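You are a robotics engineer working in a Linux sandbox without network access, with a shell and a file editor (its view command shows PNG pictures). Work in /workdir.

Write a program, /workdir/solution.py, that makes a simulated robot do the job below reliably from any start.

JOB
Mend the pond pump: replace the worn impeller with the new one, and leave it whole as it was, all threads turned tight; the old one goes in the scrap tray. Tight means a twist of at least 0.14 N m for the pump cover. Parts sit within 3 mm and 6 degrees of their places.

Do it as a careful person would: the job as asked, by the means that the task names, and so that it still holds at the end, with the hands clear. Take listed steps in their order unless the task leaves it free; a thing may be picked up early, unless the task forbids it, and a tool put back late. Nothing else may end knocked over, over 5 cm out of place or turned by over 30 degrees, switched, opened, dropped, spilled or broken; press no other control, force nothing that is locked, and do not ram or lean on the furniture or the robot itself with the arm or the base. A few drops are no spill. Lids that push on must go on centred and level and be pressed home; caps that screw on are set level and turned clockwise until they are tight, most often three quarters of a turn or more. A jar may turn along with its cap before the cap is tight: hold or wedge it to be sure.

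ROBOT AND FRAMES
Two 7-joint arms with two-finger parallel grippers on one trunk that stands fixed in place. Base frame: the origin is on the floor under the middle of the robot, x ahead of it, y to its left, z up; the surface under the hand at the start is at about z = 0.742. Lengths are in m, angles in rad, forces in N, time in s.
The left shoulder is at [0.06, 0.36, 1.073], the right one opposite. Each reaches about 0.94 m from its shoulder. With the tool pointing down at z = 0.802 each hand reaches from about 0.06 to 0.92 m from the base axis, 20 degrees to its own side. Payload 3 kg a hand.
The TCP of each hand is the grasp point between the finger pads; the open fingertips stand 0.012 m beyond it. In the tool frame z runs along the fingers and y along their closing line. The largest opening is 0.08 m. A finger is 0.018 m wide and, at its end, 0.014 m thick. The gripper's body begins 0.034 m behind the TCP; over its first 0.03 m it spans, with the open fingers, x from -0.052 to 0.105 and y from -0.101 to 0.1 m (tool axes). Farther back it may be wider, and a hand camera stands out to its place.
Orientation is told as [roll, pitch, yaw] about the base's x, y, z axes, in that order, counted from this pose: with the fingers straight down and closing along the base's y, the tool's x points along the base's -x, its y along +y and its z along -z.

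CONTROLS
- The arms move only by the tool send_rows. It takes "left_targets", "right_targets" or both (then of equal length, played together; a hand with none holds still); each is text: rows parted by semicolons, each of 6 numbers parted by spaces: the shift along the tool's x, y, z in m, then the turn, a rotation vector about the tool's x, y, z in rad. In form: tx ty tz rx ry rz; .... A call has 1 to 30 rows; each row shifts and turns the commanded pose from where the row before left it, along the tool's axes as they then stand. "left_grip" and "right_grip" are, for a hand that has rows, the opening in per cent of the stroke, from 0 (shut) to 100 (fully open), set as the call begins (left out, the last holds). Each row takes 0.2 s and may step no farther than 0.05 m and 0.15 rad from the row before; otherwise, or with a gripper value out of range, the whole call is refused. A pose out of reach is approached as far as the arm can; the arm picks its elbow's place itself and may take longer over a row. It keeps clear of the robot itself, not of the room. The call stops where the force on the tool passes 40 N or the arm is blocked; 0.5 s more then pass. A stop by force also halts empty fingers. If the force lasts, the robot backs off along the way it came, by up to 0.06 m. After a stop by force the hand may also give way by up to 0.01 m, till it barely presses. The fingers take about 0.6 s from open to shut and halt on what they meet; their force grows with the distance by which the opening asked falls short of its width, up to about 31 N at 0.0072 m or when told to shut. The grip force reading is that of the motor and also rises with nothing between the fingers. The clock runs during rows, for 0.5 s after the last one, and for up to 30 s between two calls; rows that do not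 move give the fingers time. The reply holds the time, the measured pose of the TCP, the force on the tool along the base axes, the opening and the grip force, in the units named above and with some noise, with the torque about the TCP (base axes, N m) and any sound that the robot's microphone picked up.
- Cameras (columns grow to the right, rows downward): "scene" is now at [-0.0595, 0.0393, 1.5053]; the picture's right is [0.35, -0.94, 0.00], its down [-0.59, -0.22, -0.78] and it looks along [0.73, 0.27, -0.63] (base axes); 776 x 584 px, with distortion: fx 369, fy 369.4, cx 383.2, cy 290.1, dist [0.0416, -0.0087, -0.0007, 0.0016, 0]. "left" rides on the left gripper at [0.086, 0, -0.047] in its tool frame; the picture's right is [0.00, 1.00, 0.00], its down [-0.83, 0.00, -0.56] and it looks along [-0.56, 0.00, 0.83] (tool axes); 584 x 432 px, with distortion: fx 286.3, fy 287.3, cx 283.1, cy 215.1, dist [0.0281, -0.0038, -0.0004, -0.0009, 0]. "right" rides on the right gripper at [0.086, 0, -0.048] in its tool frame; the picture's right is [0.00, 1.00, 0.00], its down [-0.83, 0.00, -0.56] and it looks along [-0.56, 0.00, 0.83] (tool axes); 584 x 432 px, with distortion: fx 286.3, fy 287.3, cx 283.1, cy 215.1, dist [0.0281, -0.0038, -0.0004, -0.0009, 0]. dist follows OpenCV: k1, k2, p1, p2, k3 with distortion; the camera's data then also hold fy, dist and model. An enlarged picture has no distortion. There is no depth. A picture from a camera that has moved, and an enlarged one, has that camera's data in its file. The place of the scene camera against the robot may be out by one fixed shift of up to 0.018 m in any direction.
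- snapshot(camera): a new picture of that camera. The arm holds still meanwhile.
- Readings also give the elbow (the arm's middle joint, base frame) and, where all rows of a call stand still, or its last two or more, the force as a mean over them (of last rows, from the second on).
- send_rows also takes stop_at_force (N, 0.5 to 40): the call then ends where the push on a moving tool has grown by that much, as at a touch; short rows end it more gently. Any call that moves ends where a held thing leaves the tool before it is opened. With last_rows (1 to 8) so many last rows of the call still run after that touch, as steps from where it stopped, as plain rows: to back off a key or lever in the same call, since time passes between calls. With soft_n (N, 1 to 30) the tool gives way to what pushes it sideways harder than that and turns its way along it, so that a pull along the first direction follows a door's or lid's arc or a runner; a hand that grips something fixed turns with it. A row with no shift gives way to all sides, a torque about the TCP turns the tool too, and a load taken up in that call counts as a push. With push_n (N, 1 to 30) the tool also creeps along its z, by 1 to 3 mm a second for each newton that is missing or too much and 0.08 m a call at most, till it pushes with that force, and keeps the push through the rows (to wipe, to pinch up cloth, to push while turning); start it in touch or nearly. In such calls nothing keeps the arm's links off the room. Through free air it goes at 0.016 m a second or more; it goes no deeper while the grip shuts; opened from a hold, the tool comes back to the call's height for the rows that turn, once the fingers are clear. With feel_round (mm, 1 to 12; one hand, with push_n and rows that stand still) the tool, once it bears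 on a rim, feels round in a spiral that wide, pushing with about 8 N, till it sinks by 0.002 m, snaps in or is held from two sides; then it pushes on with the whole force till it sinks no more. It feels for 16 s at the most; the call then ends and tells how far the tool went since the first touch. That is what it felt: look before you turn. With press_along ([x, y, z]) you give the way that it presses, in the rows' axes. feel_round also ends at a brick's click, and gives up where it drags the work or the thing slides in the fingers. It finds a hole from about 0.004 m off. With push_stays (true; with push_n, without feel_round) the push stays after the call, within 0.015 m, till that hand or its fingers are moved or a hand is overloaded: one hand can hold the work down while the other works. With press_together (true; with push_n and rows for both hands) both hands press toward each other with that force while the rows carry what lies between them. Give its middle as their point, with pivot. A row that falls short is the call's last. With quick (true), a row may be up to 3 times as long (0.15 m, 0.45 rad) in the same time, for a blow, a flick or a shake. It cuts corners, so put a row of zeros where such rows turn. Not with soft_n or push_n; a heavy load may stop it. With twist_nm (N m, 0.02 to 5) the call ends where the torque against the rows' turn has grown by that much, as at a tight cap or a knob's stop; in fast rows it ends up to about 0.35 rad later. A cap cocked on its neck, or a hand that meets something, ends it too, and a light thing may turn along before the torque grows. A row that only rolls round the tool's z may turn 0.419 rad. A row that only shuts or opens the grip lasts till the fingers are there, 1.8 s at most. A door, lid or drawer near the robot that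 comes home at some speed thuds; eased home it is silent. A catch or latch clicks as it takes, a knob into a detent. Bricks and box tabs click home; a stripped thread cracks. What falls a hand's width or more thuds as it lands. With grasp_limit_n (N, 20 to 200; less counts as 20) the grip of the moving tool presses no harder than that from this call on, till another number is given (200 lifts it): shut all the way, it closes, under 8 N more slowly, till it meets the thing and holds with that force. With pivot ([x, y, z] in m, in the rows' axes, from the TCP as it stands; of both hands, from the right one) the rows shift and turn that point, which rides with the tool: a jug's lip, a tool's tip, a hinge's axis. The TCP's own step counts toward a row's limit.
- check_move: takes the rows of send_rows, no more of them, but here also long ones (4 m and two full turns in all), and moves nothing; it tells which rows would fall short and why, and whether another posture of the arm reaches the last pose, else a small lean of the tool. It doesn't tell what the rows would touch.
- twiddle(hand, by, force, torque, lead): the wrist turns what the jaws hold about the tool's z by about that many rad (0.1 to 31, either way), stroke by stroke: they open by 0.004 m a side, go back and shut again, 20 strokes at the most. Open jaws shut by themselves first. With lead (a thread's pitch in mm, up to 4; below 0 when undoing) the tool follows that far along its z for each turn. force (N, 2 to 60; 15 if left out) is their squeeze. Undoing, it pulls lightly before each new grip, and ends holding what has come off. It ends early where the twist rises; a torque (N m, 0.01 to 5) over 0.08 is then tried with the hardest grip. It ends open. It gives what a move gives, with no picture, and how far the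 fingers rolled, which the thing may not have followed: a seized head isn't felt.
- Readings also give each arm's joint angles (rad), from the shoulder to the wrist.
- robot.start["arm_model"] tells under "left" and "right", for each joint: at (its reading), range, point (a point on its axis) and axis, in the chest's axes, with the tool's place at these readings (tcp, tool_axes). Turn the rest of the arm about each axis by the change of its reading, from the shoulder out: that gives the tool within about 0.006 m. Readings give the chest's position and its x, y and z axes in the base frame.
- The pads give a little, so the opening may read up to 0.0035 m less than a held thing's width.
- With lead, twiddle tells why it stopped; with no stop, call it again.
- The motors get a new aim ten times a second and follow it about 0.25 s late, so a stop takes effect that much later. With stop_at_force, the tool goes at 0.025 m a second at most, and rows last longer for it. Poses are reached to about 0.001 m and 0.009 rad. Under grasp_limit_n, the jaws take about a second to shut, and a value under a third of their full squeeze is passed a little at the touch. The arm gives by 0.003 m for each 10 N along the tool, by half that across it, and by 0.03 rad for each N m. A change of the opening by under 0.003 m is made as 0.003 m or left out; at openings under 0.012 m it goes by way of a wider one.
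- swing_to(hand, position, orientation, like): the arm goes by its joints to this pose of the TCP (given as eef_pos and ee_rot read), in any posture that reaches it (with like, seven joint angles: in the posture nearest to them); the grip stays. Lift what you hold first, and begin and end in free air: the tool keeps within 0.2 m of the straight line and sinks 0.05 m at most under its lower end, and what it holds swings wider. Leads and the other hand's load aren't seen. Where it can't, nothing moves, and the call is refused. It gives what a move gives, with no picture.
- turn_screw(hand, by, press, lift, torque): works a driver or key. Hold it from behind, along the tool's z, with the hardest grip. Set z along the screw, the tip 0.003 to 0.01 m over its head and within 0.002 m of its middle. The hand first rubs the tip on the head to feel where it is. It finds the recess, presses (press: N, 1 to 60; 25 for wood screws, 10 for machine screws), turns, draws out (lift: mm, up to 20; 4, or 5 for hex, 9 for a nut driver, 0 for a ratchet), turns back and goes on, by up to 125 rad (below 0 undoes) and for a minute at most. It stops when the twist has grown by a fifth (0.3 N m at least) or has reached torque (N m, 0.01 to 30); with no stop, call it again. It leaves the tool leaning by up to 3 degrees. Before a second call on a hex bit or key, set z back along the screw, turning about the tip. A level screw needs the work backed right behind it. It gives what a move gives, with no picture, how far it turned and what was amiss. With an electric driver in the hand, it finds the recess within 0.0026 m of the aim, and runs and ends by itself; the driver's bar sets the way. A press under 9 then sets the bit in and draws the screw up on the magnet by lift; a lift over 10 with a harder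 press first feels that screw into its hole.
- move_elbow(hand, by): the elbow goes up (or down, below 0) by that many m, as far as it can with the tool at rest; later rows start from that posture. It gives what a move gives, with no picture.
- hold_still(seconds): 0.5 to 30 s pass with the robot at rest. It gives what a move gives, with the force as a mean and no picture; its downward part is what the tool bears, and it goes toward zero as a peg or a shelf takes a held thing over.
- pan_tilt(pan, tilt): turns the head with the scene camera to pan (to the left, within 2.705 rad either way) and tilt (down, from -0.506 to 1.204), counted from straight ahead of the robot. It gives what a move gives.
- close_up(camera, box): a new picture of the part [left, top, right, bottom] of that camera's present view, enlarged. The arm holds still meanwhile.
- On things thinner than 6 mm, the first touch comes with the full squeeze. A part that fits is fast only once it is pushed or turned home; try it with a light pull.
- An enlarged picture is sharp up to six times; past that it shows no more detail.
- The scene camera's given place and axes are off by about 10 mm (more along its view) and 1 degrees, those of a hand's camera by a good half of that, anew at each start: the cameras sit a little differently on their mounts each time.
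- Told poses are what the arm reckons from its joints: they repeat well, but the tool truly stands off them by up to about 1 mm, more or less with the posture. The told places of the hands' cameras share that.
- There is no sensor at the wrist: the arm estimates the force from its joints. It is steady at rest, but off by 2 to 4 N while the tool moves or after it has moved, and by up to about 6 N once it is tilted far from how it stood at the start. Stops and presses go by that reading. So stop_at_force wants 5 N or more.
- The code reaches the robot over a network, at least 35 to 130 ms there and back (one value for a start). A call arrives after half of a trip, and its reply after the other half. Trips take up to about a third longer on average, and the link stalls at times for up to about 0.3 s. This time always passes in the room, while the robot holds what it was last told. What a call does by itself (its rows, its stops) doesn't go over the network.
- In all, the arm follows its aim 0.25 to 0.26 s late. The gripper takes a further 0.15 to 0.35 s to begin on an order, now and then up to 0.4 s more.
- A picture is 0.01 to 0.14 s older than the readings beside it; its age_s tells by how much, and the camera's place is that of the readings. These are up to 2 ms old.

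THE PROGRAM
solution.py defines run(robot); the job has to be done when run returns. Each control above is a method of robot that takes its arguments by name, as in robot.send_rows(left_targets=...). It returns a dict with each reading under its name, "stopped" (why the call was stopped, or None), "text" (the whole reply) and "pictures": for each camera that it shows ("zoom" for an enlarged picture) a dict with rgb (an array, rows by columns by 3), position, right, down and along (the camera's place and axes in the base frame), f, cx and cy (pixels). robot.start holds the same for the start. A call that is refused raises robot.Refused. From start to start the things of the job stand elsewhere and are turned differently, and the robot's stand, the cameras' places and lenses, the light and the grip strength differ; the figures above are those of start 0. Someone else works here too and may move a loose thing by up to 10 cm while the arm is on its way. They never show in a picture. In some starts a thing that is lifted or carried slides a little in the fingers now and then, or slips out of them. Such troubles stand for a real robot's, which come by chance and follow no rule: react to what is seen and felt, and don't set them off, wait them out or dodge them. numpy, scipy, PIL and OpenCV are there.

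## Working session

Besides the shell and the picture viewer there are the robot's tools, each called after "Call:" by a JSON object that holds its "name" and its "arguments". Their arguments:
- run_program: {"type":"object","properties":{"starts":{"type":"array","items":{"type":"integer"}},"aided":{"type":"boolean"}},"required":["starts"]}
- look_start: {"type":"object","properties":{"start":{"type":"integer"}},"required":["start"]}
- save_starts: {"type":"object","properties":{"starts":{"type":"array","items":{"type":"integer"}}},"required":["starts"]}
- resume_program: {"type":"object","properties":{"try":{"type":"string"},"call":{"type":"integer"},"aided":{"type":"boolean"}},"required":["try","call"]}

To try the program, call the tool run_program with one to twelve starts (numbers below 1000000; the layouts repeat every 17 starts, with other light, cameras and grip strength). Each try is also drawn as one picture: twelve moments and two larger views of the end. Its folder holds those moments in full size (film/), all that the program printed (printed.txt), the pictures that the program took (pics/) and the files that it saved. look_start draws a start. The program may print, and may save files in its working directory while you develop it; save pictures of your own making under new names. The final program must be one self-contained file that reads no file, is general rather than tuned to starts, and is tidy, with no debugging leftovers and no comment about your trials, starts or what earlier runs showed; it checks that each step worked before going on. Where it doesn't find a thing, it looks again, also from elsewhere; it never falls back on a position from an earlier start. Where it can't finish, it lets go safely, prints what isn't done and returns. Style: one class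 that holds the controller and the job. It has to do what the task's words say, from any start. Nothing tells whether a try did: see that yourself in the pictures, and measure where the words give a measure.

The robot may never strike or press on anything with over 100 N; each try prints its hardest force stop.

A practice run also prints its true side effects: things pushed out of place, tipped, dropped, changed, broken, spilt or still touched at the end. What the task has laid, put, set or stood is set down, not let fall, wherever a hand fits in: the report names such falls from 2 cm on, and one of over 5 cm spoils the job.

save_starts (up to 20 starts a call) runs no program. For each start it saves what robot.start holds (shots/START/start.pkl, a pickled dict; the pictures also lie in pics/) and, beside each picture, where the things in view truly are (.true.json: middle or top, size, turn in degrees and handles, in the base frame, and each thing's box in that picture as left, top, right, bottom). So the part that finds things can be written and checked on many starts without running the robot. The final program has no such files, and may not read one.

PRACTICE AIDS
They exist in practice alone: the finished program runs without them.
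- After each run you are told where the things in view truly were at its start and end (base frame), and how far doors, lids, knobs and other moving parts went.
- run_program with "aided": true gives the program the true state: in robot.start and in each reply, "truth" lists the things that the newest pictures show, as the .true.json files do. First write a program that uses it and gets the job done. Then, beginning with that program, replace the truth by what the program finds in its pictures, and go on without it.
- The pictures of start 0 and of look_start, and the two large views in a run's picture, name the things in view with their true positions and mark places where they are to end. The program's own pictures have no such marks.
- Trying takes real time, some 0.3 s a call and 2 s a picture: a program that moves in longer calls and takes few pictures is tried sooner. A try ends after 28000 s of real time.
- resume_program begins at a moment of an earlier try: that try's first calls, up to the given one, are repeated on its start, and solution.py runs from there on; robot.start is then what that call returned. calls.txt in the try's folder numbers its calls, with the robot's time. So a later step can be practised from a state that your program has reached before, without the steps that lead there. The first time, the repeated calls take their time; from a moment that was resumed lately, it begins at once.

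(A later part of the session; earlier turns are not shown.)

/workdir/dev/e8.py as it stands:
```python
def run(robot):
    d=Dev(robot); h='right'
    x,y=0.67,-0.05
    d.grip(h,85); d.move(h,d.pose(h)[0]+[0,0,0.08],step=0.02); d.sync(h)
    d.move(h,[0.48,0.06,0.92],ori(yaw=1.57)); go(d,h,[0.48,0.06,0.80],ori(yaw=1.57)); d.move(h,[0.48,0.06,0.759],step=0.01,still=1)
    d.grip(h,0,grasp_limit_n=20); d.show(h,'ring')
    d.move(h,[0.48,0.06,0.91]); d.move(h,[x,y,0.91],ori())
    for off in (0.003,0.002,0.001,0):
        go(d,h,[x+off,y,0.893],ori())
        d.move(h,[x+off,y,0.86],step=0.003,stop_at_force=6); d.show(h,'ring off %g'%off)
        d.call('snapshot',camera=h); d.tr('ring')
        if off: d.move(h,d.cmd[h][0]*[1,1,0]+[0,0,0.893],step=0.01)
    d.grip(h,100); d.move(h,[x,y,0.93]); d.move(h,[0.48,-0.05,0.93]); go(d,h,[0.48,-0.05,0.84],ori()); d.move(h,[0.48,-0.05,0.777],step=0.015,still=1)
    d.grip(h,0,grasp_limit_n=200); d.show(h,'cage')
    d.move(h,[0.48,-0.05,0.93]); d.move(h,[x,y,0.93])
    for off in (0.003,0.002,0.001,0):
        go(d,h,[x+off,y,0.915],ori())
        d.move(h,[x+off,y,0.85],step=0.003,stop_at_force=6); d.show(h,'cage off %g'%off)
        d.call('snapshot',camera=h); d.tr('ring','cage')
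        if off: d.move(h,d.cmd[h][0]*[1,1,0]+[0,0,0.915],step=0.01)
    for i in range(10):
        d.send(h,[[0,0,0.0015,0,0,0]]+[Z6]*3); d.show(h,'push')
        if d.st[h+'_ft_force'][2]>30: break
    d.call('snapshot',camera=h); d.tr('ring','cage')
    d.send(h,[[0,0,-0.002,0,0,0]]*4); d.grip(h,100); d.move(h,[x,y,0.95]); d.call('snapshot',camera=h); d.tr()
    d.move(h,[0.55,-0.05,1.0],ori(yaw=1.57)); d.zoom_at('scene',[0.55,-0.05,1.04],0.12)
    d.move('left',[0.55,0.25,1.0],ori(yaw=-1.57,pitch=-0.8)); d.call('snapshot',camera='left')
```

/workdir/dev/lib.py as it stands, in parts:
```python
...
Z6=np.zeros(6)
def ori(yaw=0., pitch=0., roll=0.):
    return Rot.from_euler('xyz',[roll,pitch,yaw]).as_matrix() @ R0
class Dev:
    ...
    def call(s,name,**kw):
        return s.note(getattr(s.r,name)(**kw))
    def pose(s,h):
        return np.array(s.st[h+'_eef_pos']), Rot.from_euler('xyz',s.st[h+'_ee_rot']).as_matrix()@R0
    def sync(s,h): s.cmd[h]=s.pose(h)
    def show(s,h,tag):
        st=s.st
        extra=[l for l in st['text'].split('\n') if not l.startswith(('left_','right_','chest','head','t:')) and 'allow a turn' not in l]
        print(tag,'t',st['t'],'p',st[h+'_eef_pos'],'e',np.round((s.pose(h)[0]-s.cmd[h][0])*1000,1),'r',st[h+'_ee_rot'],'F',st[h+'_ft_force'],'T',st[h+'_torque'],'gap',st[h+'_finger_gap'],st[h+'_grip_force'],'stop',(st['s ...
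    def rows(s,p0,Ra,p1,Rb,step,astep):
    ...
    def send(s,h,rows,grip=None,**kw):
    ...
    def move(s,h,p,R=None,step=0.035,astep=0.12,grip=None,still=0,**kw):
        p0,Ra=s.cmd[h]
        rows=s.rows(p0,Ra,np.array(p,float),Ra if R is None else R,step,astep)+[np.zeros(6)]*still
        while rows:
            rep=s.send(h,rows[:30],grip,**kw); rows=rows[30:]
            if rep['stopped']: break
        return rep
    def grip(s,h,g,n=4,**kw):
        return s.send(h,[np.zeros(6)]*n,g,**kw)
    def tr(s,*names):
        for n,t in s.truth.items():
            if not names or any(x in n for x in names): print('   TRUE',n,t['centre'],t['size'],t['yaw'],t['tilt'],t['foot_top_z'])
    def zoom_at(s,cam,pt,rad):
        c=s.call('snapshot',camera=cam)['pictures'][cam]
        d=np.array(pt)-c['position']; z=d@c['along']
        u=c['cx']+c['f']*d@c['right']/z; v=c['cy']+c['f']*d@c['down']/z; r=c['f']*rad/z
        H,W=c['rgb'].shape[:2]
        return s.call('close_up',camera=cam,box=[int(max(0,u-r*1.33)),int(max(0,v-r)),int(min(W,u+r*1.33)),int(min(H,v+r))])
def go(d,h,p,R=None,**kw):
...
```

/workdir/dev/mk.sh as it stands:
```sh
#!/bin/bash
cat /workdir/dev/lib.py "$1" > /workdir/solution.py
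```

```bash
cd /workdir; R=$(ls -d runs/* | tail -1); echo $R; cat $R/printed.txt | sed 's/stopped in row[^[]*/STOP /; s/ e \[[^]]*\]//; s/ T \[[^]]*\]//' | cut -c1-200
```

```text
runs/014_start2
ring 64 t 406.6 p [0.4796, 0.0601, 0.7582] r [-0.002, 0.003, 1.567] F [1.1, -0.4, 1.5] gap 0.0514 0.0 stop  []
ring 60 t 407.9 p [0.4796, 0.0601, 0.7582] r [-0.002, 0.003, 1.567] F [0.9, -0.4, 1.4] gap 0.0485 0.0 stop  []
ring 56 t 409.3 p [0.4798, 0.0601, 0.7584] r [-0.002, 0.003, 1.567] F [1.3, -0.3, 1.4] gap 0.0447 0.1 stop  []
lifted t 410.8 p [0.48, 0.0599, 0.9094] r [-0.002, 0.003, 1.567] F [1.2, 0.0, 0.0] gap 0.0447 1.0 stop  []
   TRUE filter ring [0.48, 0.06, 0.904] [0.047, 0.047, 0.024] -90.0 0 [0.892, 0.916]
carried t 414.3 p [0.6702, -0.0496, 0.9096] r [-0.002, 0.004, 0.0] F [0.6, 1.5, 0.7] gap 0.0447 1.4 stop  []
ring off 0.002 t 420.8 p [0.6719, -0.05, 0.8638] r [0.004, -0.004, -0.004] F [1.2, -0.7, 0.2] gap 0.0447 0.8 stop STOP []
   TRUE filter ring [0.67, -0.05, 0.863] [0.047, 0.047, 0.024] 178.0 0 [0.85, 0.875]
ring off 0.001 t 428.7 p [0.6714, -0.0499, 0.8626] r [0.0, 0.0, 0.0] F [1.1, -0.2, 2.2] gap 0.0458 4.9 stop STOP []
   TRUE filter ring [0.67, -0.05, 0.862] [0.047, 0.047, 0.024] 178.0 0 [0.85, 0.874]
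ring off 0 t 433.2 p [0.6705, -0.05, 0.8709] r [0.0, 0.0, 0.0] F [1.1, 0.2, 2.1] gap 0.0447 1.3 stop STOP []
   TRUE filter ring [0.669, -0.05, 0.868] [0.047, 0.047, 0.024] 179.0 4 [0.854, 0.881]
ring 52 t 435.7 p [0.6704, -0.0499, 0.8708] r [0.0, 0.0, 0.0] F [1.1, 0.2, 2.5] gap 0.0466 21.5 stop  []
ring 48 t 437.1 p [0.6704, -0.0499, 0.8708] r [0.0, 0.0, 0.0] F [1.2, 0.2, 2.4] gap 0.0466 21.8 stop  []
   TRUE filter ring [0.67, -0.05, 0.862] [0.047, 0.047, 0.024] 179.0 0 [0.85, 0.874]
cage t 448.9 p [0.4806, -0.0503, 0.777] r [0.0, 0.0, 0.0] F [2.1, 0.1, 1.5] gap 0.0561 33.7 stop  []
cage off 0.002 t 460.2 p [0.6726, -0.0504, 0.8602] r [0.0, -0.002, 0.0] F [0.9, -0.5, 0.9] gap 0.0561 33.7 stop STOP []
   TRUE filter ring [0.67, -0.05, 0.862] [0.047, 0.047, 0.024] 179.0 0 [0.85, 0.874]
   TRUE strainer cage [0.671, -0.05, 0.853] [0.056, 0.056, 0.056] -89.0 3 [0.824, 0.883]
cage off 0.0015 t 470.1 p [0.6712, -0.0501, 0.8595] r [0.0, 0.0, 0.0] F [1.8, 0.3, 0.8] gap 0.0561 33.6 stop STOP []
   TRUE filter ring [0.67, -0.05, 0.862] [0.047, 0.047, 0.024] 179.0 0 [0.85, 0.874]
   TRUE strainer cage [0.67, -0.05, 0.852] [0.056, 0.056, 0.056] -89.0 0 [0.824, 0.88]
cage off 0.001 t 480.1 p [0.671, -0.0501, 0.8593] r [0.0, 0.0, 0.0] F [1.3, -0.6, 1.0] gap 0.0561 33.9 stop STOP []
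   TRUE filter ring [0.67, -0.05, 0.862] [0.047, 0.047, 0.024] 179.0 0 [0.85, 0.874]
   TRUE strainer cage [0.67, -0.05, 0.852] [0.056, 0.056, 0.056] -89.0 0 [0.824, 0.88]
cage off 0 t 490.1 p [0.6709, -0.0498, 0.8596] r [0.0, -0.002, 0.0] F [0.3, -0.2, 2.0] gap 0.0561 33.7 stop STOP []
   TRUE filter ring [0.67, -0.05, 0.862] [0.047, 0.047, 0.024] 179.0 0 [0.85, 0.874]
   TRUE strainer cage [0.67, -0.05, 0.852] [0.056, 0.056, 0.056] -89.0 0 [0.824, 0.88]
push t 492.7 p [0.6709, -0.0501, 0.8579] r [-0.002, -0.007, 0.0] F [-10.2, -6.0, 28.8] gap 0.0561 34.2 stop  ['heard: snap']
   TRUE filter ring [0.67, -0.05, 0.862] [0.047, 0.047, 0.024] 179.0 0 [0.85, 0.874]
   TRUE strainer cage [0.67, -0.05, 0.851] [0.056, 0.056, 0.056] -89.0 0 [0.823, 0.879]
rest t 494.1 p [0.6709, -0.0501, 0.8579] r [-0.002, -0.009, 0.0] F [-8.1, -5.2, 27.0] gap 0.0561 34.4 stop  []
pull t 495.4 p [0.6709, -0.0501, 0.8579] r [-0.002, -0.009, 0.0] F [-8.0, -5.4, 25.5] gap 0.0561 33.9 stop  []
pull t 496.8 p [0.6709, -0.0501, 0.8579] r [-0.002, -0.007, 0.0] F [-9.4, -7.7, 24.1] gap 0.0561 34.5 stop  []
pull t 498.1 p [0.6709, -0.0501, 0.8578] r [-0.002, -0.007, 0.0] F [-10.9, -10.5, 24.9] gap 0.0561 33.9 stop  []
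```

```bash
cd /workdir; cat > /tmp/rect.py <<'EOF'
import pickle,numpy as np,cv2,json
out=[]
for s in (0,5,6,16,8,13):
    c=pickle.load(open(f'shots/{s}/start.pkl','rb'))['pictures']['scene']
    xs=np.arange(1.4,0.1,-0.003); ys=np.arange(0.8,-0.8,-0.003)
    X,Y=np.meshgrid(xs,ys,indexing='ij'); P=np.stack([X,Y,np.full_like(X,0.742)],-1)-c['position']
    z=P@c['along']; u=P@c['right']/z; v=P@c['down']/z; r2=u*u+v*v; k=1+c['dist'][0]*r2+c['dist'][1]*r2*r2
    im=cv2.remap(c['rgb'],(c['cx']+c['f']*u*k).astype('f4'),(c['cy']+c['fy']*v*k).astype('f4'),cv2.INTER_LINEAR)
    for g in np.arange(0.2,1.41,0.2):
        i=int((1.4-g)/0.003); cv2.line(im,(0,i),(12,i),(255,255,0)); cv2.putText(im,'%.1f'%g,(14,i+4),0,0.35,(255,255,0))
    for g in np.arange(-0.6,0.61,0.2):
        j=int((0.8-g)/0.003); cv2.line(im,(j,420),(j,433),(255,255,0)); cv2.putText(im,'%.1f'%g,(j-10,416),0,0.35,(255,255,0))
    cv2.putText(im,str(s),(250,15),0,0.5,(0,255,255))
    out.append(im)
cv2.imwrite('/tmp/m.png',np.vstack([np.hstack(out[:3]),np.hstack(out[3:])])[...,::-1])
EOF
python3 /tmp/rect.py
```

```text
(no output)
```

View /tmp/m.png

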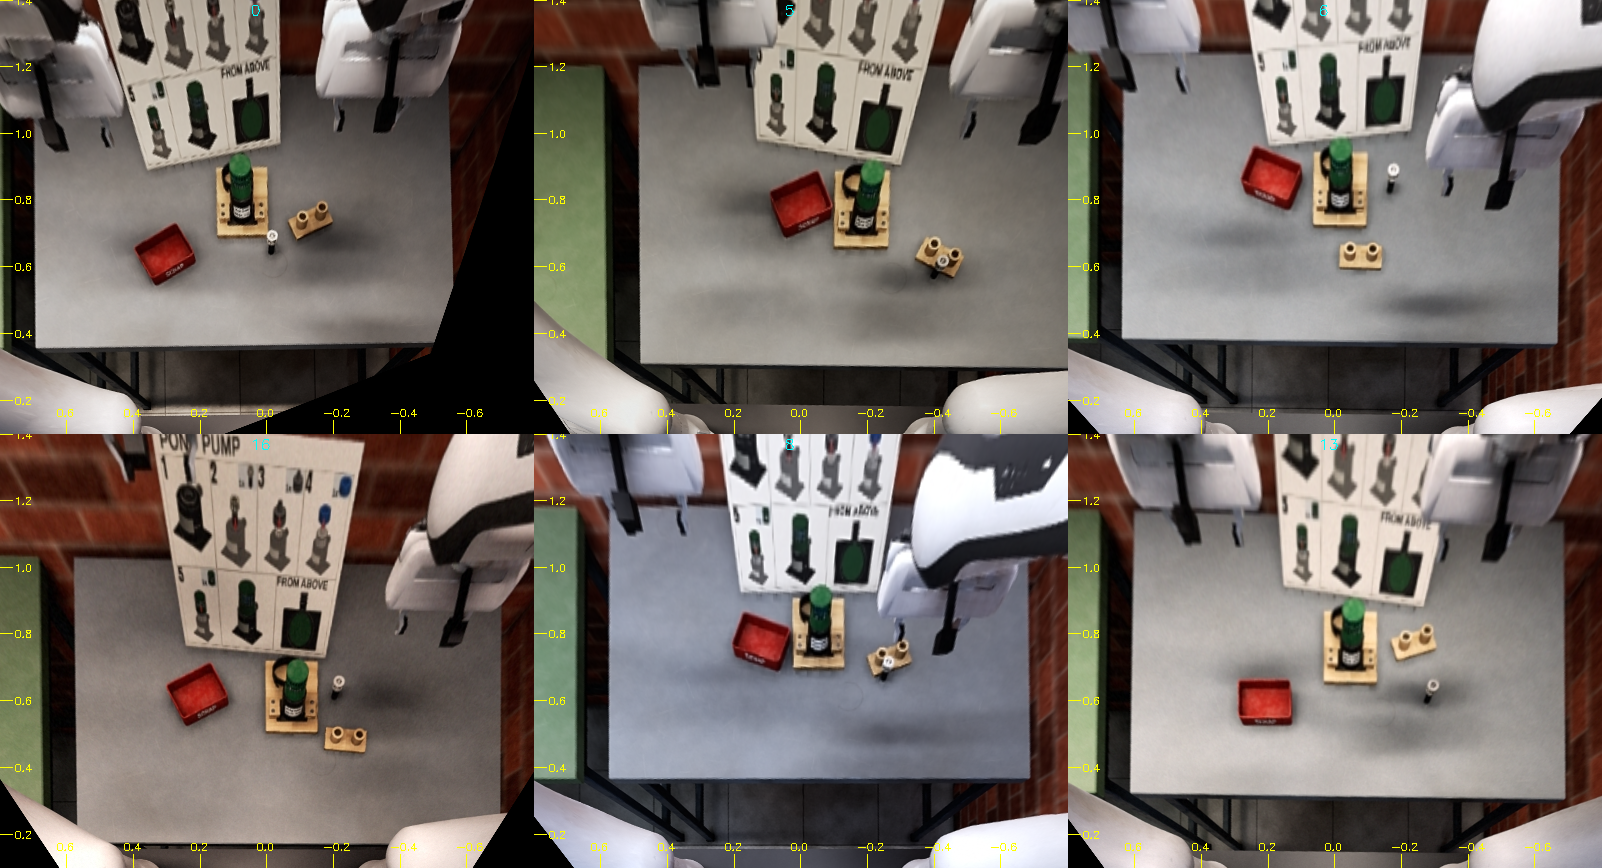

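```bash
cd /workdir; cat > dev/e11.py <<'EOF'
import json
from PIL import Image
TZ=0.742
PT={'strainer cage':(0.035,0.081,100,0,200),'filter ring':(0.017,0.108,85,56,20),'pump cover':(0.019,0.081,85,0,200),'worn impeller':(0.051,0.049,65,0,20),'new impeller':(0.051,0.049,65,0,20)}
class Lost(Exception): pass
def run(robot):
    d=Dev(robot); log=[]
    P=np.round(np.array(d.truth['strainer cage']['centre'][:2]),3)
    SH={'left':np.array([0.06,0.36]),'right':np.array([0.06,-0.36])}
    h=min(SH,key=lambda k:np.linalg.norm(P-SH[k])+(0.001 if k=='left' else 0)); o='left' if h=='right' else 'right'
    mount={}
    for k in SH:
        c=robot.start['pictures'][k]; p,R=d.pose(k)
        mount[k]=(R.T@(c['position']-p),R.T@np.array([c['right'],c['down'],c['along']]).T)
    def mv(h,p,R=None,**kw):
        d.sync(h); kw.setdefault('still',1); rep=d.move(h,p,R,**kw)
        if rep['stopped'] and 'as much as was asked' not in rep['stopped'] or 'heard' in rep['text'] or 'reach' in rep['text']: d.show(h,'!! move'); print('     ',rep['stopped'])
        if rep['stopped'] and 'as much as was asked' not in rep['stopped']: raise Lost()
        return rep
    def fine(h,p,R,**kw):
        mv(h,p,R,**kw)
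        if np.linalg.norm(d.pose(h)[0]-p)>0.0005: mv(h,p,R)
    def pic(cam,pt,rad,tag):
        if cam=='scene':
            c=d.call('snapshot',camera='scene')['pictures']['scene'] if 'sc' not in mount else mount['sc']; mount['sc']=c
            cp,cR=c['position'],np.array([c['right'],c['down'],c['along']]).T
        else:
            c=robot.start['pictures'][cam]; p,R=d.pose(cam); cp,cR=p+R@mount[cam][0],R@mount[cam][1]
        q=cR.T@(np.array(pt)-cp); H,W=c['rgb'].shape[:2]
        u,v,r=c['cx']+c['f']*q[0]/q[2],c['cy']+c['f']*q[1]/q[2],min(c['f']*rad/q[2],H/2)
        a=min(r*W/H,W/2); u=np.clip(u,a,W-a); v=np.clip(v,r,H-r)
        rep=d.call('close_up',camera=cam,box=[int(u-a),int(v-r),int(u+a),int(v+r)])
        z=list(rep['pictures'].values())[0]; n=len(log)
        Image.fromarray(z['rgb']).save('d%03d.png'%n)
        log.append(dict(n=n,tag=tag,cam=cam,pic={k:(np.array(v).tolist() if k!='model' else v) for k,v in z.items() if k!='rgb'},truth=rep.get('truth'),known=dict(d.truth),
            st={k:d.st[k] for k in d.st if k.startswith(('left_','right_'))}))
        json.dump(log,open('log.json','w'))
    def rel(name,tag):
        t=d.truth[name]; p,R=d.pose(h)
        print('  ',tag,name,'t',d.st['t'],'true',t['centre'],'tilt',t['tilt'],'in tool mm',np.round(R.T@(np.array(t['centre'])-p)*1000,1),'gap',d.st[h+'_finger_gap'],d.st[h+'_grip_force'])
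    for k in SH: mv(k,[0.42,SH[k][1]*1.15,1.12],ori())
    d.call('pan_tilt',pan=float(np.arctan2(P[1],P[0]+0.06)),tilt=0.8)
    pic('scene',[P[0],P[1],TZ],0.42,'survey')
    top=np.r_[P,0.879]
    for k in (o,h):
        v=P-SH[k]; hd=np.arctan2(v[1],v[0]); B=SH[k]+v*min(1,0.785/np.linalg.norm(v))
        for yaw,z,side in ((0,0.98,0),(-1.6,0.96,0.0),(-1.6,0.905,0),(0,0.905,0),(1.6,0.905,0),(1.6,0.96,0)):
            mv(k,np.r_[B,z],ori(hd+yaw),still=2); pic(k,top-[0,0,0.03],0.075,'calib')
        mv(k,np.r_[B,0.96],ori(0))
        if k==o: mv(k,[0.42,SH[k][1]*1.15,1.12],ori())
    others=[np.array(d.truth[n]['centre'][:2]) for n in ('new impeller','spares holder','scrap tray')]+[P,P+[0.06,0]]
    def spot():
        c=[np.array([x,y]) for x in np.arange(max(0.33,P[0]-0.32),P[0],0.02) for y in np.arange(P[1]-0.4,P[1]+0.4,0.02) if np.linalg.norm(np.array([x,y])-SH[h])<0.76]
        b=max(c,key=lambda q:min(0.16,min(np.linalg.norm(q-w) for w in others))-0.05*np.linalg.norm(q-P)); others.append(b); return b
    def pick(name,xy,z0):
        g,_,op,cl,lim=PT[name]
        for i in range(3):
            mv(h,np.r_[d.pose(h)[0][:2],0.94],grip=op); mv(h,np.r_[xy,0.94],ori()); mv(h,np.r_[xy,z0+0.085+(g>0.04)*0.02])
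            pic(h,np.r_[xy,z0+0.02],0.16 if z0<0.75 else 0.06,'hover '+name)
            t=d.truth[name]; n=np.array(t['centre'][:2])
            if z0>0.75 or np.linalg.norm(n-xy)<0.01: break
            print('!! moved',name,xy,t); xy=n
        if t['tilt']>10: print('lying',t); raise Lost()
        if z0<0.75: xy=n; pic(h,np.r_[xy,z0+0.025],0.055,'close '+name)
        fine(h,np.r_[xy,z0+g],ori(),step=0.015); pic(h,np.r_[xy,z0+0.025],0.05,'around '+name); rel(name,'around')
        d.grip(h,cl,grasp_limit_n=lim)
    def lift(name,z,step=0.01):
        mv(h,np.r_[d.pose(h)[0][:2],z],step=step); held(name,'lifted')
    def held(name,tag):
        pic(h,d.pose(h)[0]-[0,0,PT[name][0]*0.4],0.055,tag+' '+name); rel(name,tag)
    def put(name,xy):
        g=PT[name][0]; mv(h,np.r_[xy,d.pose(h)[0][2]],ori()); mv(h,np.r_[xy,TZ+g+0.02],step=0.025); held(name,'carried')
        mv(h,np.r_[xy,TZ+g-(0.001 if 'ring' in name else 0.006)],step=0.004,stop_at_force=6); d.grip(h,PT[name][2]); mv(h,np.r_[xy,0.86],step=0.025)
    where={'new impeller':others[0]}
    try:
        for name in ('strainer cage','filter ring','pump cover','worn impeller'):
            g,seat=PT[name][:2]; pick(name,P,TZ+seat)
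            if 'cage' in name:
                d.sync(h); d.move(h,d.pose(h)[0]+[0,0,0.016],step=0.002); d.show(h,'pulled')
            if 'cover' in name:
                d.call('twiddle',hand=h,by=-14,force=30,lead=-2.0); d.show(h,'undone')
                yw=d.st[h+'_joint angles'][6]; lift(name,0.90)
                sg=1 if h=='right' else -1
                d.sync(h); n=int(abs(yw)/0.3)+1; d.send(h,[[0,0,0,0,0,-sg*yw/n]]*n)
            else: lift(name,0.93 if 'cage' in name else 0.91)
            where[name]=spot(); put(name,where[name])
        for name in ('new impeller','pump cover','filter ring','strainer cage'):
            g,seat=PT[name][:2]; pick(name,where[name],TZ); lift(name,0.94 if 'cage' in name else 0.91,0.02)
            z=TZ+seat+g; up={'new':0.045,'pum':0.03,'fil':0.028,'str':0.06}[name[:3]]
            mv(h,np.r_[P,d.pose(h)[0][2]]); fine(h,np.r_[P,z+up],ori(),step=0.015); held(name,'over')
            e=np.array(d.truth[name]['centre'][:2])-P
            if np.linalg.norm(e)>0.0015: fine(h,np.r_[P-e,z+up],ori())
            mv(h,np.r_[d.pose(h)[0][:2],z-(0.001 if 'ring' in name else 0.006)],step=0.004,stop_at_force=12); d.show(h,'inserted')
            if 'cage' in name:
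                d.send(h,[Z6]*10,push_n=29); d.show(h,'push'); d.send(h,[[0,0,-0.002,0,0,0]]*4+[Z6]*2); d.show(h,'unload')
            held(name,'inserted'); d.grip(h,PT[name][2])
            if 'cover' in name:
                fine(h,np.r_[P,z+0.003],ori()); d.call('twiddle',hand=h,by=14,force=20,lead=2.0,torque=0.3); d.show(h,'tight')
                mv(h,np.r_[P,0.90],step=0.02); yw=d.st[h+'_joint angles'][6]; sg=1 if h=='right' else -1
                d.sync(h); n=int(abs(yw)/0.3)+1; d.send(h,[[0,0,0,0,0,-sg*yw/n]]*n)
            mv(h,np.r_[P,0.92],ori(),step=0.02); pic(h,np.r_[P,TZ+seat+0.025],0.06,'seated '+name); rel(name,'seated')
    except Lost:
        print('LOST',name); d.show(h,'at'); d.call('hold_still',seconds=2); d.show(h,'after')
        pic(h,d.pose(h)[0]*[1,1,0]+[0,0,TZ],0.3,'lost '+name); d.tr(name)
    d.grip(h,100); mv(h,np.r_[d.pose(h)[0][:2],0.97]); mv(h,[0.42,SH[h][1]*1.15,1.12],ori())
    pic('scene',[P[0],P[1],TZ],0.42,'end'); d.tr(name)
EOF
dev/mk.sh dev/e11.py
```

```text
(no output)
```

Call:
{"name": "run_program", "arguments": {"starts": [4,5], "aided": true}}

```text
start 4: the program ran to its end; ended at 315 s after 156 calls; force stops 0; side effects: none; picture: runs/015_start4/film.png
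truly, at the start (base frame, m): new impeller middle [0.619, -0.073, 0.769], turned 45.0 degrees; filter ring middle [0.72, 0.0, 0.862], turned -90.0 degrees; pump cover middle [0.72, 0.0, 0.847], turned -90.0 degrees; strainer cage middle [0.72, 0.0, 0.851], turned -90.0 degrees; scrap tray top [0.575, 0.257, 0.746], turned -87.0 degrees; scrap tray middle [0.575, 0.257, 0.757], turned -87.0 degrees; spares holder middle [0.638, -0.209, 0.76], turned -111.0 degrees
truly, at the end (base frame, m): new impeller middle [0.72, 0.001, 0.818], turned 45.0 degrees; filter ring middle [0.461, -0.059, 0.754], turned -91.0 degrees; pump cover middle [0.72, 0.0, 0.847], turned 84.0 degrees; strainer cage middle [0.56, 0.08, 0.77], turned -90.0 degrees; worn impeller middle [0.48, -0.239, 0.769], turned -90.0 degrees; scrap tray top [0.575, 0.257, 0.746], turned -87.0 degrees; scrap tray middle [0.575, 0.257, 0.757], turned -87.0 degrees
p 0.0303 18.3
   over new impeller t 203.8 true [0.72, 0.001, 0.863] tilt 0 in tool mm [ 0.2  0.9 24.2] gap 0.0303 18.2
inserted t 207.7 p [0.7208, 0.0003, 0.8416] e [0. 0. 0.] r [0.002, 0.0, 0.0] F [-0.6, 0.5, -0.7] T [-0.08, 0.08, 0.11] gap 0.0303 18.1 stop stopped in row 14 (right hand): the force on the tool changed by as mu []
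   inserted new impeller t 207.7 true [0.72, 0.001, 0.818] tilt 0 in tool mm [ 0.8  0.7 23.6] gap 0.0303 18.1
   seated new impeller t 211.3 true [0.72, 0.001, 0.818] tilt 0 in tool mm [  0.2   0.7 102.2] gap 0.0524 0.1
   around pump cover t 220.3 true [0.401, 0.1, 0.765] tilt 0 in tool mm [-0.1 -0.8 -4.2] gap 0.0683 0.2
   lifted pump cover t 224.8 true [0.4, 0.1, 0.916] tilt 0 in tool mm [ 0.7 -0.1 -5.3] gap 0.0469 37.9
   over pump cover t 230.2 true [0.72, 0.0, 0.877] tilt 0 in tool mm [ 0.2  0.  -5. ] gap 0.0466 36.8
inserted t 233.0 p [0.7202, -0.0005, 0.8444] e [0. 0. 0.] r [0.0, 0.0, 0.009] F [-0.7, 0.8, -0.6] T [-0.19, 0.13, 0.09] gap 0.0466 36.4 stop stopped in row 10 (right hand): the force on the tool changed by as mu []
   inserted pump cover t 233.0 true [0.72, 0.0, 0.85] tilt 0 in tool mm [ 0.2  0.5 -5.6] gap 0.0466 36.4
tight t 289.0 p [0.72, -0.0001, 0.8412] e [ 0.  -0.1 -3.8] r [-0.005, 0.005, 0.819] F [-0.5, -0.2, -0.5] T [0.0, 0.07, 0.09] gap 0.0708 0.2 stop the twist at the wrist rose to the torque asked for ['fingers rolled: 9.076', 'strokes: 5']
   seated pump cover t 293.0 true [0.72, 0.0, 0.847] tilt 0 in tool mm [ 0.4  0.4 72.7] gap 0.0708 0.0
   around filter ring t 301.1 true [0.461, -0.06, 0.754] tilt 0 in tool mm [ 0.  -0.2  5.3] gap 0.0678 0.0
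!! move t 305.0 p [0.461, -0.0598, 0.7684] e [0. 0. 0.] r [0.002, -0.002, 0.002] F [-1.2, 0.6, -2.1] T [-0.05, 0.02, 0.01] gap 0.0451 1.3 stop stopped in row 1 (right hand): the held thing left the tool; the comma []
      stopped in row 1 (right hand): the held thing left the tool; the commanded pose is now the measured one
LOST filter ring
at t 305.0 p [0.461, -0.0598, 0.7684] e [0. 0. 0.] r [0.002, -0.002, 0.002] F [-1.2, 0.6, -2.1] T [-0.05, 0.02, 0.01] gap 0.0451 1.3 stop stopped in row 1 (right hand): the held thing left the tool; the comma []
after t 307.6 p [0.461, -0.0598, 0.7684] e [0. 0. 0.] r [0.0, 0.0, 0.0] F [-1.2, 0.5, -2.0] T [-0.04, 0.02, 0.02] gap 0.0451 1.0 stop  []
   TRUE filter ring [0.461, -0.059, 0.754] [0.047, 0.047, 0.024] -91.0 0 [0.742, 0.766]
   TRUE filter ring [0.461, -0.059, 0.754] [0.047, 0.047, 0.024] -91.0 0 [0.742, 0.766]

start 5: the program ran to its end; ended at 365 s after 189 calls; force stops 1, the hardest at 40 N; side effects: none; picture: runs/015_start5/film.png
truly, at the start (base frame, m): new impeller middle [0.538, -0.364, 0.769], turned 7.0 degrees; filter ring middle [0.67, -0.15, 0.862], turned -90.0 degrees; pump cover middle [0.67, -0.15, 0.847], turned -90.0 degrees; strainer cage middle [0.67, -0.15, 0.851], turned -90.0 degrees; scrap tray top [0.723, 0.023, 0.746], turned -67.0 degrees; scrap tray middle [0.723, 0.023, 0.757], turned -67.0 degrees; spares holder middle [0.585, -0.377, 0.76], turned -116.0 degrees; pond pump leaflet middle [0.977, -0.07, 0.875], turned -100.0 degrees
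truly, at the end (base frame, m): filter ring middle [0.67, -0.15, 0.856], turned -90.0 degrees; pump cover middle [0.39, -0.271, 0.765], turned -90.0 degrees; strainer cage middle [0.67, -0.15, 0.851], turned -90.0 degrees; worn impeller middle [0.39, -0.03, 0.769], turned -90.0 degrees; scrap tray top [0.723, 0.023, 0.746], turned -67.0 degrees; spares holder middle [0.585, -0.377, 0.76], turned -116.0 degrees
19, -0.01] gap 0.047 0.0 stop  ['stops so far: 1, the hardest at 40 N']
   inserted pump cover t 238.7 true [0.39, -0.271, 0.765] tilt 0 in tool mm [ 428.2 -185.7   71.2] gap 0.047 0.0
tight t 299.4 p [0.6698, -0.1502, 0.8445] e [-0.2 -0.2 -0.5] r [-0.012, 0.0, -1.435] F [0.3, -0.1, 0.5] T [-0.03, 0.04, 0.04] gap 0.0468 0.1 stop  ['stops so far: 1, the hardest at 40 N', 'fingers rolled: 13.998', 'strokes: 6']
   seated pump cover t 304.0 true [0.39, -0.271, 0.765] tilt 0 in tool mm [ 278.4 -123.7  155.1] gap 0.0468 0.0
   around filter ring t 312.3 true [0.55, 0.01, 0.754] tilt 0 in tool mm [-0.3 -0.9  4.8] gap 0.068 0.0
   lifted filter ring t 317.4 true [0.55, 0.011, 0.904] tilt 0 in tool mm [0.  0.3 6.4] gap 0.0452 1.9
   over filter ring t 321.0 true [0.671, -0.15, 0.889] tilt 1 in tool mm [-0.7 -0.2  6.3] gap 0.0452 1.5
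inserted t 323.7 p [0.6705, -0.1495, 0.8657] e [ 0.2  0.3 -0.3] r [0.004, 0.003, 0.004] F [-2.1, 1.4, 0.1] T [-0.08, -0.24, 0.11] gap 0.0452 2.3 stop  ['stops so far: 1, the hardest at 40 N']
   inserted filter ring t 323.7 true [0.671, -0.15, 0.859] tilt 1 in tool mm [-0.5 -0.5  6.7] gap 0.0452 2.3
   seated filter ring t 327.2 true [0.67, -0.15, 0.856] tilt 0 in tool mm [-0.4 -0.5 64.3] gap 0.068 0.0
   around strainer cage t 335.9 true [0.51, -0.15, 0.77] tilt 0 in tool mm [0.2 0.6 6.3] gap 0.08 0.1
   lifted strainer cage t 340.8 true [0.51, -0.149, 0.934] tilt 0 in tool mm [0.6 0.4 6. ] gap 0.056 36.0
   over strainer cage t 345.1 true [0.67, -0.15, 0.912] tilt 0 in tool mm [-0.3  0.1  6.1] gap 0.056 36.1
inserted t 349.8 p [0.6704, -0.1499, 0.8583] e [0. 0. 0.] r [-0.002, -0.005, 0.002] F [-0.9, 0.0, 1.6] T [-0.05, -0.16, -0.02] gap 0.056 35.7 stop stopped in row 18 (right hand): the force on the tool changed by as mu ['stops so far: 1, the hardest at 40 N']
push t 352.4 p [0.6702, -0.15, 0.8567] e [0. 0. 0.] r [0.0, -0.015, 0.0] F [-15.0, -4.4, 28.3] T [-0.14, 0.12, -0.02] gap 0.056 36.2 stop  ['heard: snap', 'stops so far: 1, the hardest at 40 N']
unload t 354.2 p [0.6702, -0.15, 0.8567] e [ 0.1  0.  -8. ] r [0.0, -0.012, 0.0] F [-7.4, -1.8, 12.8] T [-0.05, -0.06, -0.09] gap 0.056 35.8 stop  ['stops so far: 1, the hardest at 40 N']
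   inserted strainer cage t 354.2 true [0.67, -0.15, 0.851] tilt 0 in tool mm [0.3 0.  5.7] gap 0.056 35.8
   seated strainer cage t 358.3 true [0.67, -0.15, 0.851] tilt 0 in tool mm [ 0.6  0.3 62.8] gap 0.08 0.2
   TRUE strainer cage [0.67, -0.15, 0.851] [0.056, 0.056, 0.056] -90.0 0 [0.823, 0.879]
```

```bash
cd /workdir; for R in $(ls -d runs/* | tail -2); do echo $R; cat $R/printed.txt | sed 's/stopped in row[^[]*/STOP /; s/ e \[[^]]*\]//; s/ T \[[^]]*\]//' | cut -c1-220; done | grep -v around; ls $R | head -80 | tr '\n' ' '
```

```text
runs/015_start4
pulled t 66.8 p [0.7198, 0.0008, 0.8749] r [-0.002, -0.004, 0.0] F [-0.6, -0.1, -1.5] gap 0.0558 38.8 stop  ['heard: pop']
   lifted strainer cage t 68.8 true [0.719, 0.001, 0.922] tilt 0 in tool mm [0.4 0.5 7.4] gap 0.0559 38.0
   carried strainer cage t 73.1 true [0.559, 0.081, 0.79] tilt 0 in tool mm [0.  0.5 7.3] gap 0.0559 38.0
   lifted filter ring t 91.4 true [0.72, 0.0, 0.904] tilt 0 in tool mm [-0.3  0.7  5.8] gap 0.0451 1.7
   carried filter ring t 96.0 true [0.461, -0.059, 0.772] tilt 0 in tool mm [-0.7  0.6  6.9] gap 0.0451 1.5
undone t 149.0 p [0.7198, -0.0008, 0.8513] r [0.002, 0.002, -2.096] F [-0.2, 0.7, -2.5] gap 0.0475 30.5 stop it has come off its thread and is still held ['fingers rolled: -10.472', 'strokes: 4']
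   lifted pump cover t 150.8 true [0.72, 0.0, 0.904] tilt 0 in tool mm [ 0.6  0.  -3.8] gap 0.0475 31.0
   carried pump cover t 158.6 true [0.401, 0.1, 0.785] tilt 0 in tool mm [-0.4  0.2 -4.3] gap 0.0475 29.6
   lifted worn impeller t 177.5 true [0.72, 0.0, 0.886] tilt 0 in tool mm [ 0.1  0.3 24.5] gap 0.0303 18.4
   carried worn impeller t 182.2 true [0.48, -0.24, 0.788] tilt 0 in tool mm [-0.1  0.2 25.4] gap 0.0303 18.3
   lifted new impeller t 200.7 true [0.618, -0.073, 0.886] tilt 0 in tool mm [ 0.5  0.2 24.2] gap 0.0303 18.3
   over new impeller t 203.8 true [0.72, 0.001, 0.863] tilt 0 in tool mm [ 0.2  0.9 24.2] gap 0.0303 18.2
inserted t 207.7 p [0.7208, 0.0003, 0.8416] r [0.002, 0.0, 0.0] F [-0.6, 0.5, -0.7] gap 0.0303 18.1 stop STOP []
   inserted new impeller t 207.7 true [0.72, 0.001, 0.818] tilt 0 in tool mm [ 0.8  0.7 23.6] gap 0.0303 18.1
   seated new impeller t 211.3 true [0.72, 0.001, 0.818] tilt 0 in tool mm [  0.2   0.7 102.2] gap 0.0524 0.1
   lifted pump cover t 224.8 true [0.4, 0.1, 0.916] tilt 0 in tool mm [ 0.7 -0.1 -5.3] gap 0.0469 37.9
   over pump cover t 230.2 true [0.72, 0.0, 0.877] tilt 0 in tool mm [ 0.2  0.  -5. ] gap 0.0466 36.8
inserted t 233.0 p [0.7202, -0.0005, 0.8444] r [0.0, 0.0, 0.009] F [-0.7, 0.8, -0.6] gap 0.0466 36.4 stop STOP []
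   inserted pump cover t 233.0 true [0.72, 0.0, 0.85] tilt 0 in tool mm [ 0.2  0.5 -5.6] gap 0.0466 36.4
tight t 289.0 p [0.72, -0.0001, 0.8412] r [-0.005, 0.005, 0.819] F [-0.5, -0.2, -0.5] gap 0.0708 0.2 stop the twist at the wrist rose to the torque asked for ['fingers rolled: 9.076', 'strokes: 5']
   seated pump cover t 293.0 true [0.72, 0.0, 0.847] tilt 0 in tool mm [ 0.4  0.4 72.7] gap 0.0708 0.0
!! move t 305.0 p [0.461, -0.0598, 0.7684] r [0.002, -0.002, 0.002] F [-1.2, 0.6, -2.1] gap 0.0451 1.3 stop STOP []
      STOP 
LOST filter ring
at t 305.0 p [0.461, -0.0598, 0.7684] r [0.002, -0.002, 0.002] F [-1.2, 0.6, -2.1] gap 0.0451 1.3 stop STOP []
after t 307.6 p [0.461, -0.0598, 0.7684] r [0.0, 0.0, 0.0] F [-1.2, 0.5, -2.0] gap 0.0451 1.0 stop  []
   TRUE filter ring [0.461, -0.059, 0.754] [0.047, 0.047, 0.024] -91.0 0 [0.742, 0.766]
   TRUE filter ring [0.461, -0.059, 0.754] [0.047, 0.047, 0.024] -91.0 0 [0.742, 0.766]
runs/015_start5
pulled t 68.5 p [0.6705, -0.1497, 0.8739] r [0.002, 0.0, -0.005] F [0.1, -0.5, 0.4] gap 0.0558 35.6 stop  ['heard: pop']
   lifted strainer cage t 70.5 true [0.67, -0.151, 0.923] tilt 0 in tool mm [ 0.3 -0.8  7.4] gap 0.056 36.4
   carried strainer cage t 74.6 true [0.51, -0.15, 0.789] tilt 0 in tool mm [-0.6 -0.1  7.2] gap 0.056 35.8
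   lifted filter ring t 92.9 true [0.669, -0.151, 0.905] tilt 0 in tool mm [ 0.2 -0.5  5.3] gap 0.0464 9.3
   carried filter ring t 97.2 true [0.551, 0.01, 0.773] tilt 0 in tool mm [ 0.1 -0.   5.9] gap 0.0464 10.3
undone t 149.9 p [0.6697, -0.1496, 0.851] r [-0.002, 0.0, -2.093] F [-0.3, -0.4, -0.3] gap 0.0472 26.9 stop it has come off its thread and is still held ['fingers rolled: -10.472', 'strokes: 4']
   lifted pump cover t 151.7 true [0.67, -0.15, 0.904] tilt 0 in tool mm [-0.4  0.2 -3.5] gap 0.047 35.8
   carried pump cover t 159.6 true [0.391, -0.269, 0.785] tilt 0 in tool mm [-0.2  0.5 -4.1] gap 0.047 35.3
   lifted worn impeller t 178.7 true [0.67, -0.15, 0.885] tilt 1 in tool mm [ 0.3 -0.3 24.8] gap 0.0304 17.2
   carried worn impeller t 183.3 true [0.39, -0.031, 0.789] tilt 0 in tool mm [-0.5 -0.5 24.3] gap 0.0304 17.2
   lifted new impeller t 203.1 true [0.539, -0.365, 0.885] tilt 0 in tool mm [-0.7 -0.6 24.9] gap 0.03 17.3
   over new impeller t 208.2 true [0.671, -0.15, 0.863] tilt 0 in tool mm [-0.5 -0.6 24.5] gap 0.03 17.2
inserted t 211.9 p [0.6702, -0.1495, 0.8425] r [0.003, 0.0, -0.006] F [-1.3, -1.3, 1.1] gap 0.03 17.1 stop STOP []
   inserted new impeller t 211.9 true [0.67, -0.15, 0.818] tilt 1 in tool mm [ 0.2 -0.6 24.5] gap 0.03 17.1
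   seated new impeller t 215.4 true [0.67, -0.15, 0.818] tilt 0 in tool mm [  0.1   0.2 101.5] gap 0.052 0.1
   lifted pump cover t 228.8 true [0.39, -0.271, 0.765] tilt 0 in tool mm [  0.    0.5 145.4] gap 0.047 0.2
   over pump cover t 233.2 true [0.39, -0.271, 0.765] tilt 0 in tool mm [ 281.1 -120.4  105.7] gap 0.047 0.0
!! move t 235.2 p [0.8182, -0.086, 0.8721] r [0.0, 0.002, -0.003] F [-1.2, 0.2, 1.2] gap 0.047 0.0 stop  ['right hand out of reach, approached as far as the arm can: row 5 (row 5: the arm is stretched; short by 0.007 m a
      None
!! move t 236.0 p [0.8185, -0.0864, 0.8719] r [0.0, 0.0, -0.003] F [-1.2, 0.1, 1.3] gap 0.047 0.1 stop  ['right hand out of reach, approached as far as the arm can: row 1 (row 1: the arm is stretched; short by 0.029 m an
      None
inserted t 238.7 p [0.8188, -0.0866, 0.8362] r [0.0, 0.0, -0.003] F [-0.2, 0.9, 1.7] gap 0.047 0.0 stop  ['stops so far: 1, the hardest at 40 N']
   inserted pump cover t 238.7 true [0.39, -0.271, 0.765] tilt 0 in tool mm [ 428.2 -185.7   71.2] gap 0.047 0.0
tight t 299.4 p [0.6698, -0.1502, 0.8445] r [-0.012, 0.0, -1.435] F [0.3, -0.1, 0.5] gap 0.0468 0.1 stop  ['stops so far: 1, the hardest at 40 N', 'fingers rolled: 13.998', 'strokes: 6']
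   seated pump cover t 304.0 true [0.39, -0.271, 0.765] tilt 0 in tool mm [ 278.4 -123.7  155.1] gap 0.0468 0.0
   lifted filter ring t 317.4 true [0.55, 0.011, 0.904] tilt 0 in tool mm [0.  0.3 6.4] gap 0.0452 1.9
   over filter ring t 321.0 true [0.671, -0.15, 0.889] tilt 1 in tool mm [-0.7 -0.2  6.3] gap 0.0452 1.5
inserted t 323.7 p [0.6705, -0.1495, 0.8657] r [0.004, 0.003, 0.004] F [-2.1, 1.4, 0.1] gap 0.0452 2.3 stop  ['stops so far: 1, the hardest at 40 N']
   inserted filter ring t 323.7 true [0.671, -0.15, 0.859] tilt 1 in tool mm [-0.5 -0.5  6.7] gap 0.0452 2.3
   seated filter ring t 327.2 true [0.67, -0.15, 0.856] tilt 0 in tool mm [-0.4 -0.5 64.3] gap 0.068 0.0
   lifted strainer cage t 340.8 true [0.51, -0.149, 0.934] tilt 0 in tool mm [0.6 0.4 6. ] gap 0.056 36.0
   over strainer cage t 345.1 true [0.67, -0.15, 0.912] tilt 0 in tool mm [-0.3  0.1  6.1] gap 0.056 36.1
inserted t 349.8 p [0.6704, -0.1499, 0.8583] r [-0.002, -0.005, 0.002] F [-0.9, 0.0, 1.6] gap 0.056 35.7 stop STOP ['stops so far: 1, the hardest at 40 N']
push t 352.4 p [0.6702, -0.15, 0.8567] r [0.0, -0.015, 0.0] F [-15.0, -4.4, 28.3] gap 0.056 36.2 stop  ['heard: snap', 'stops so far: 1, the hardest at 40 N']
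unload t 354.2 p [0.6702, -0.15, 0.8567] r [0.0, -0.012, 0.0] F [-7.4, -1.8, 12.8] gap 0.056 35.8 stop  ['stops so far: 1, the hardest at 40 N']
   inserted strainer cage t 354.2 true [0.67, -0.15, 0.851] tilt 0 in tool mm [0.3 0.  5.7] gap 0.056 35.8
   seated strainer cage t 358.3 true [0.67, -0.15, 0.851] tilt 0 in tool mm [ 0.6  0.3 62.8] gap 0.08 0.2
   TRUE strainer cage [0.67, -0.15, 0.851] [0.056, 0.056, 0.056] -90.0 0 [0.823, 0.879]
dev pics runs shots solution.py start0 
```

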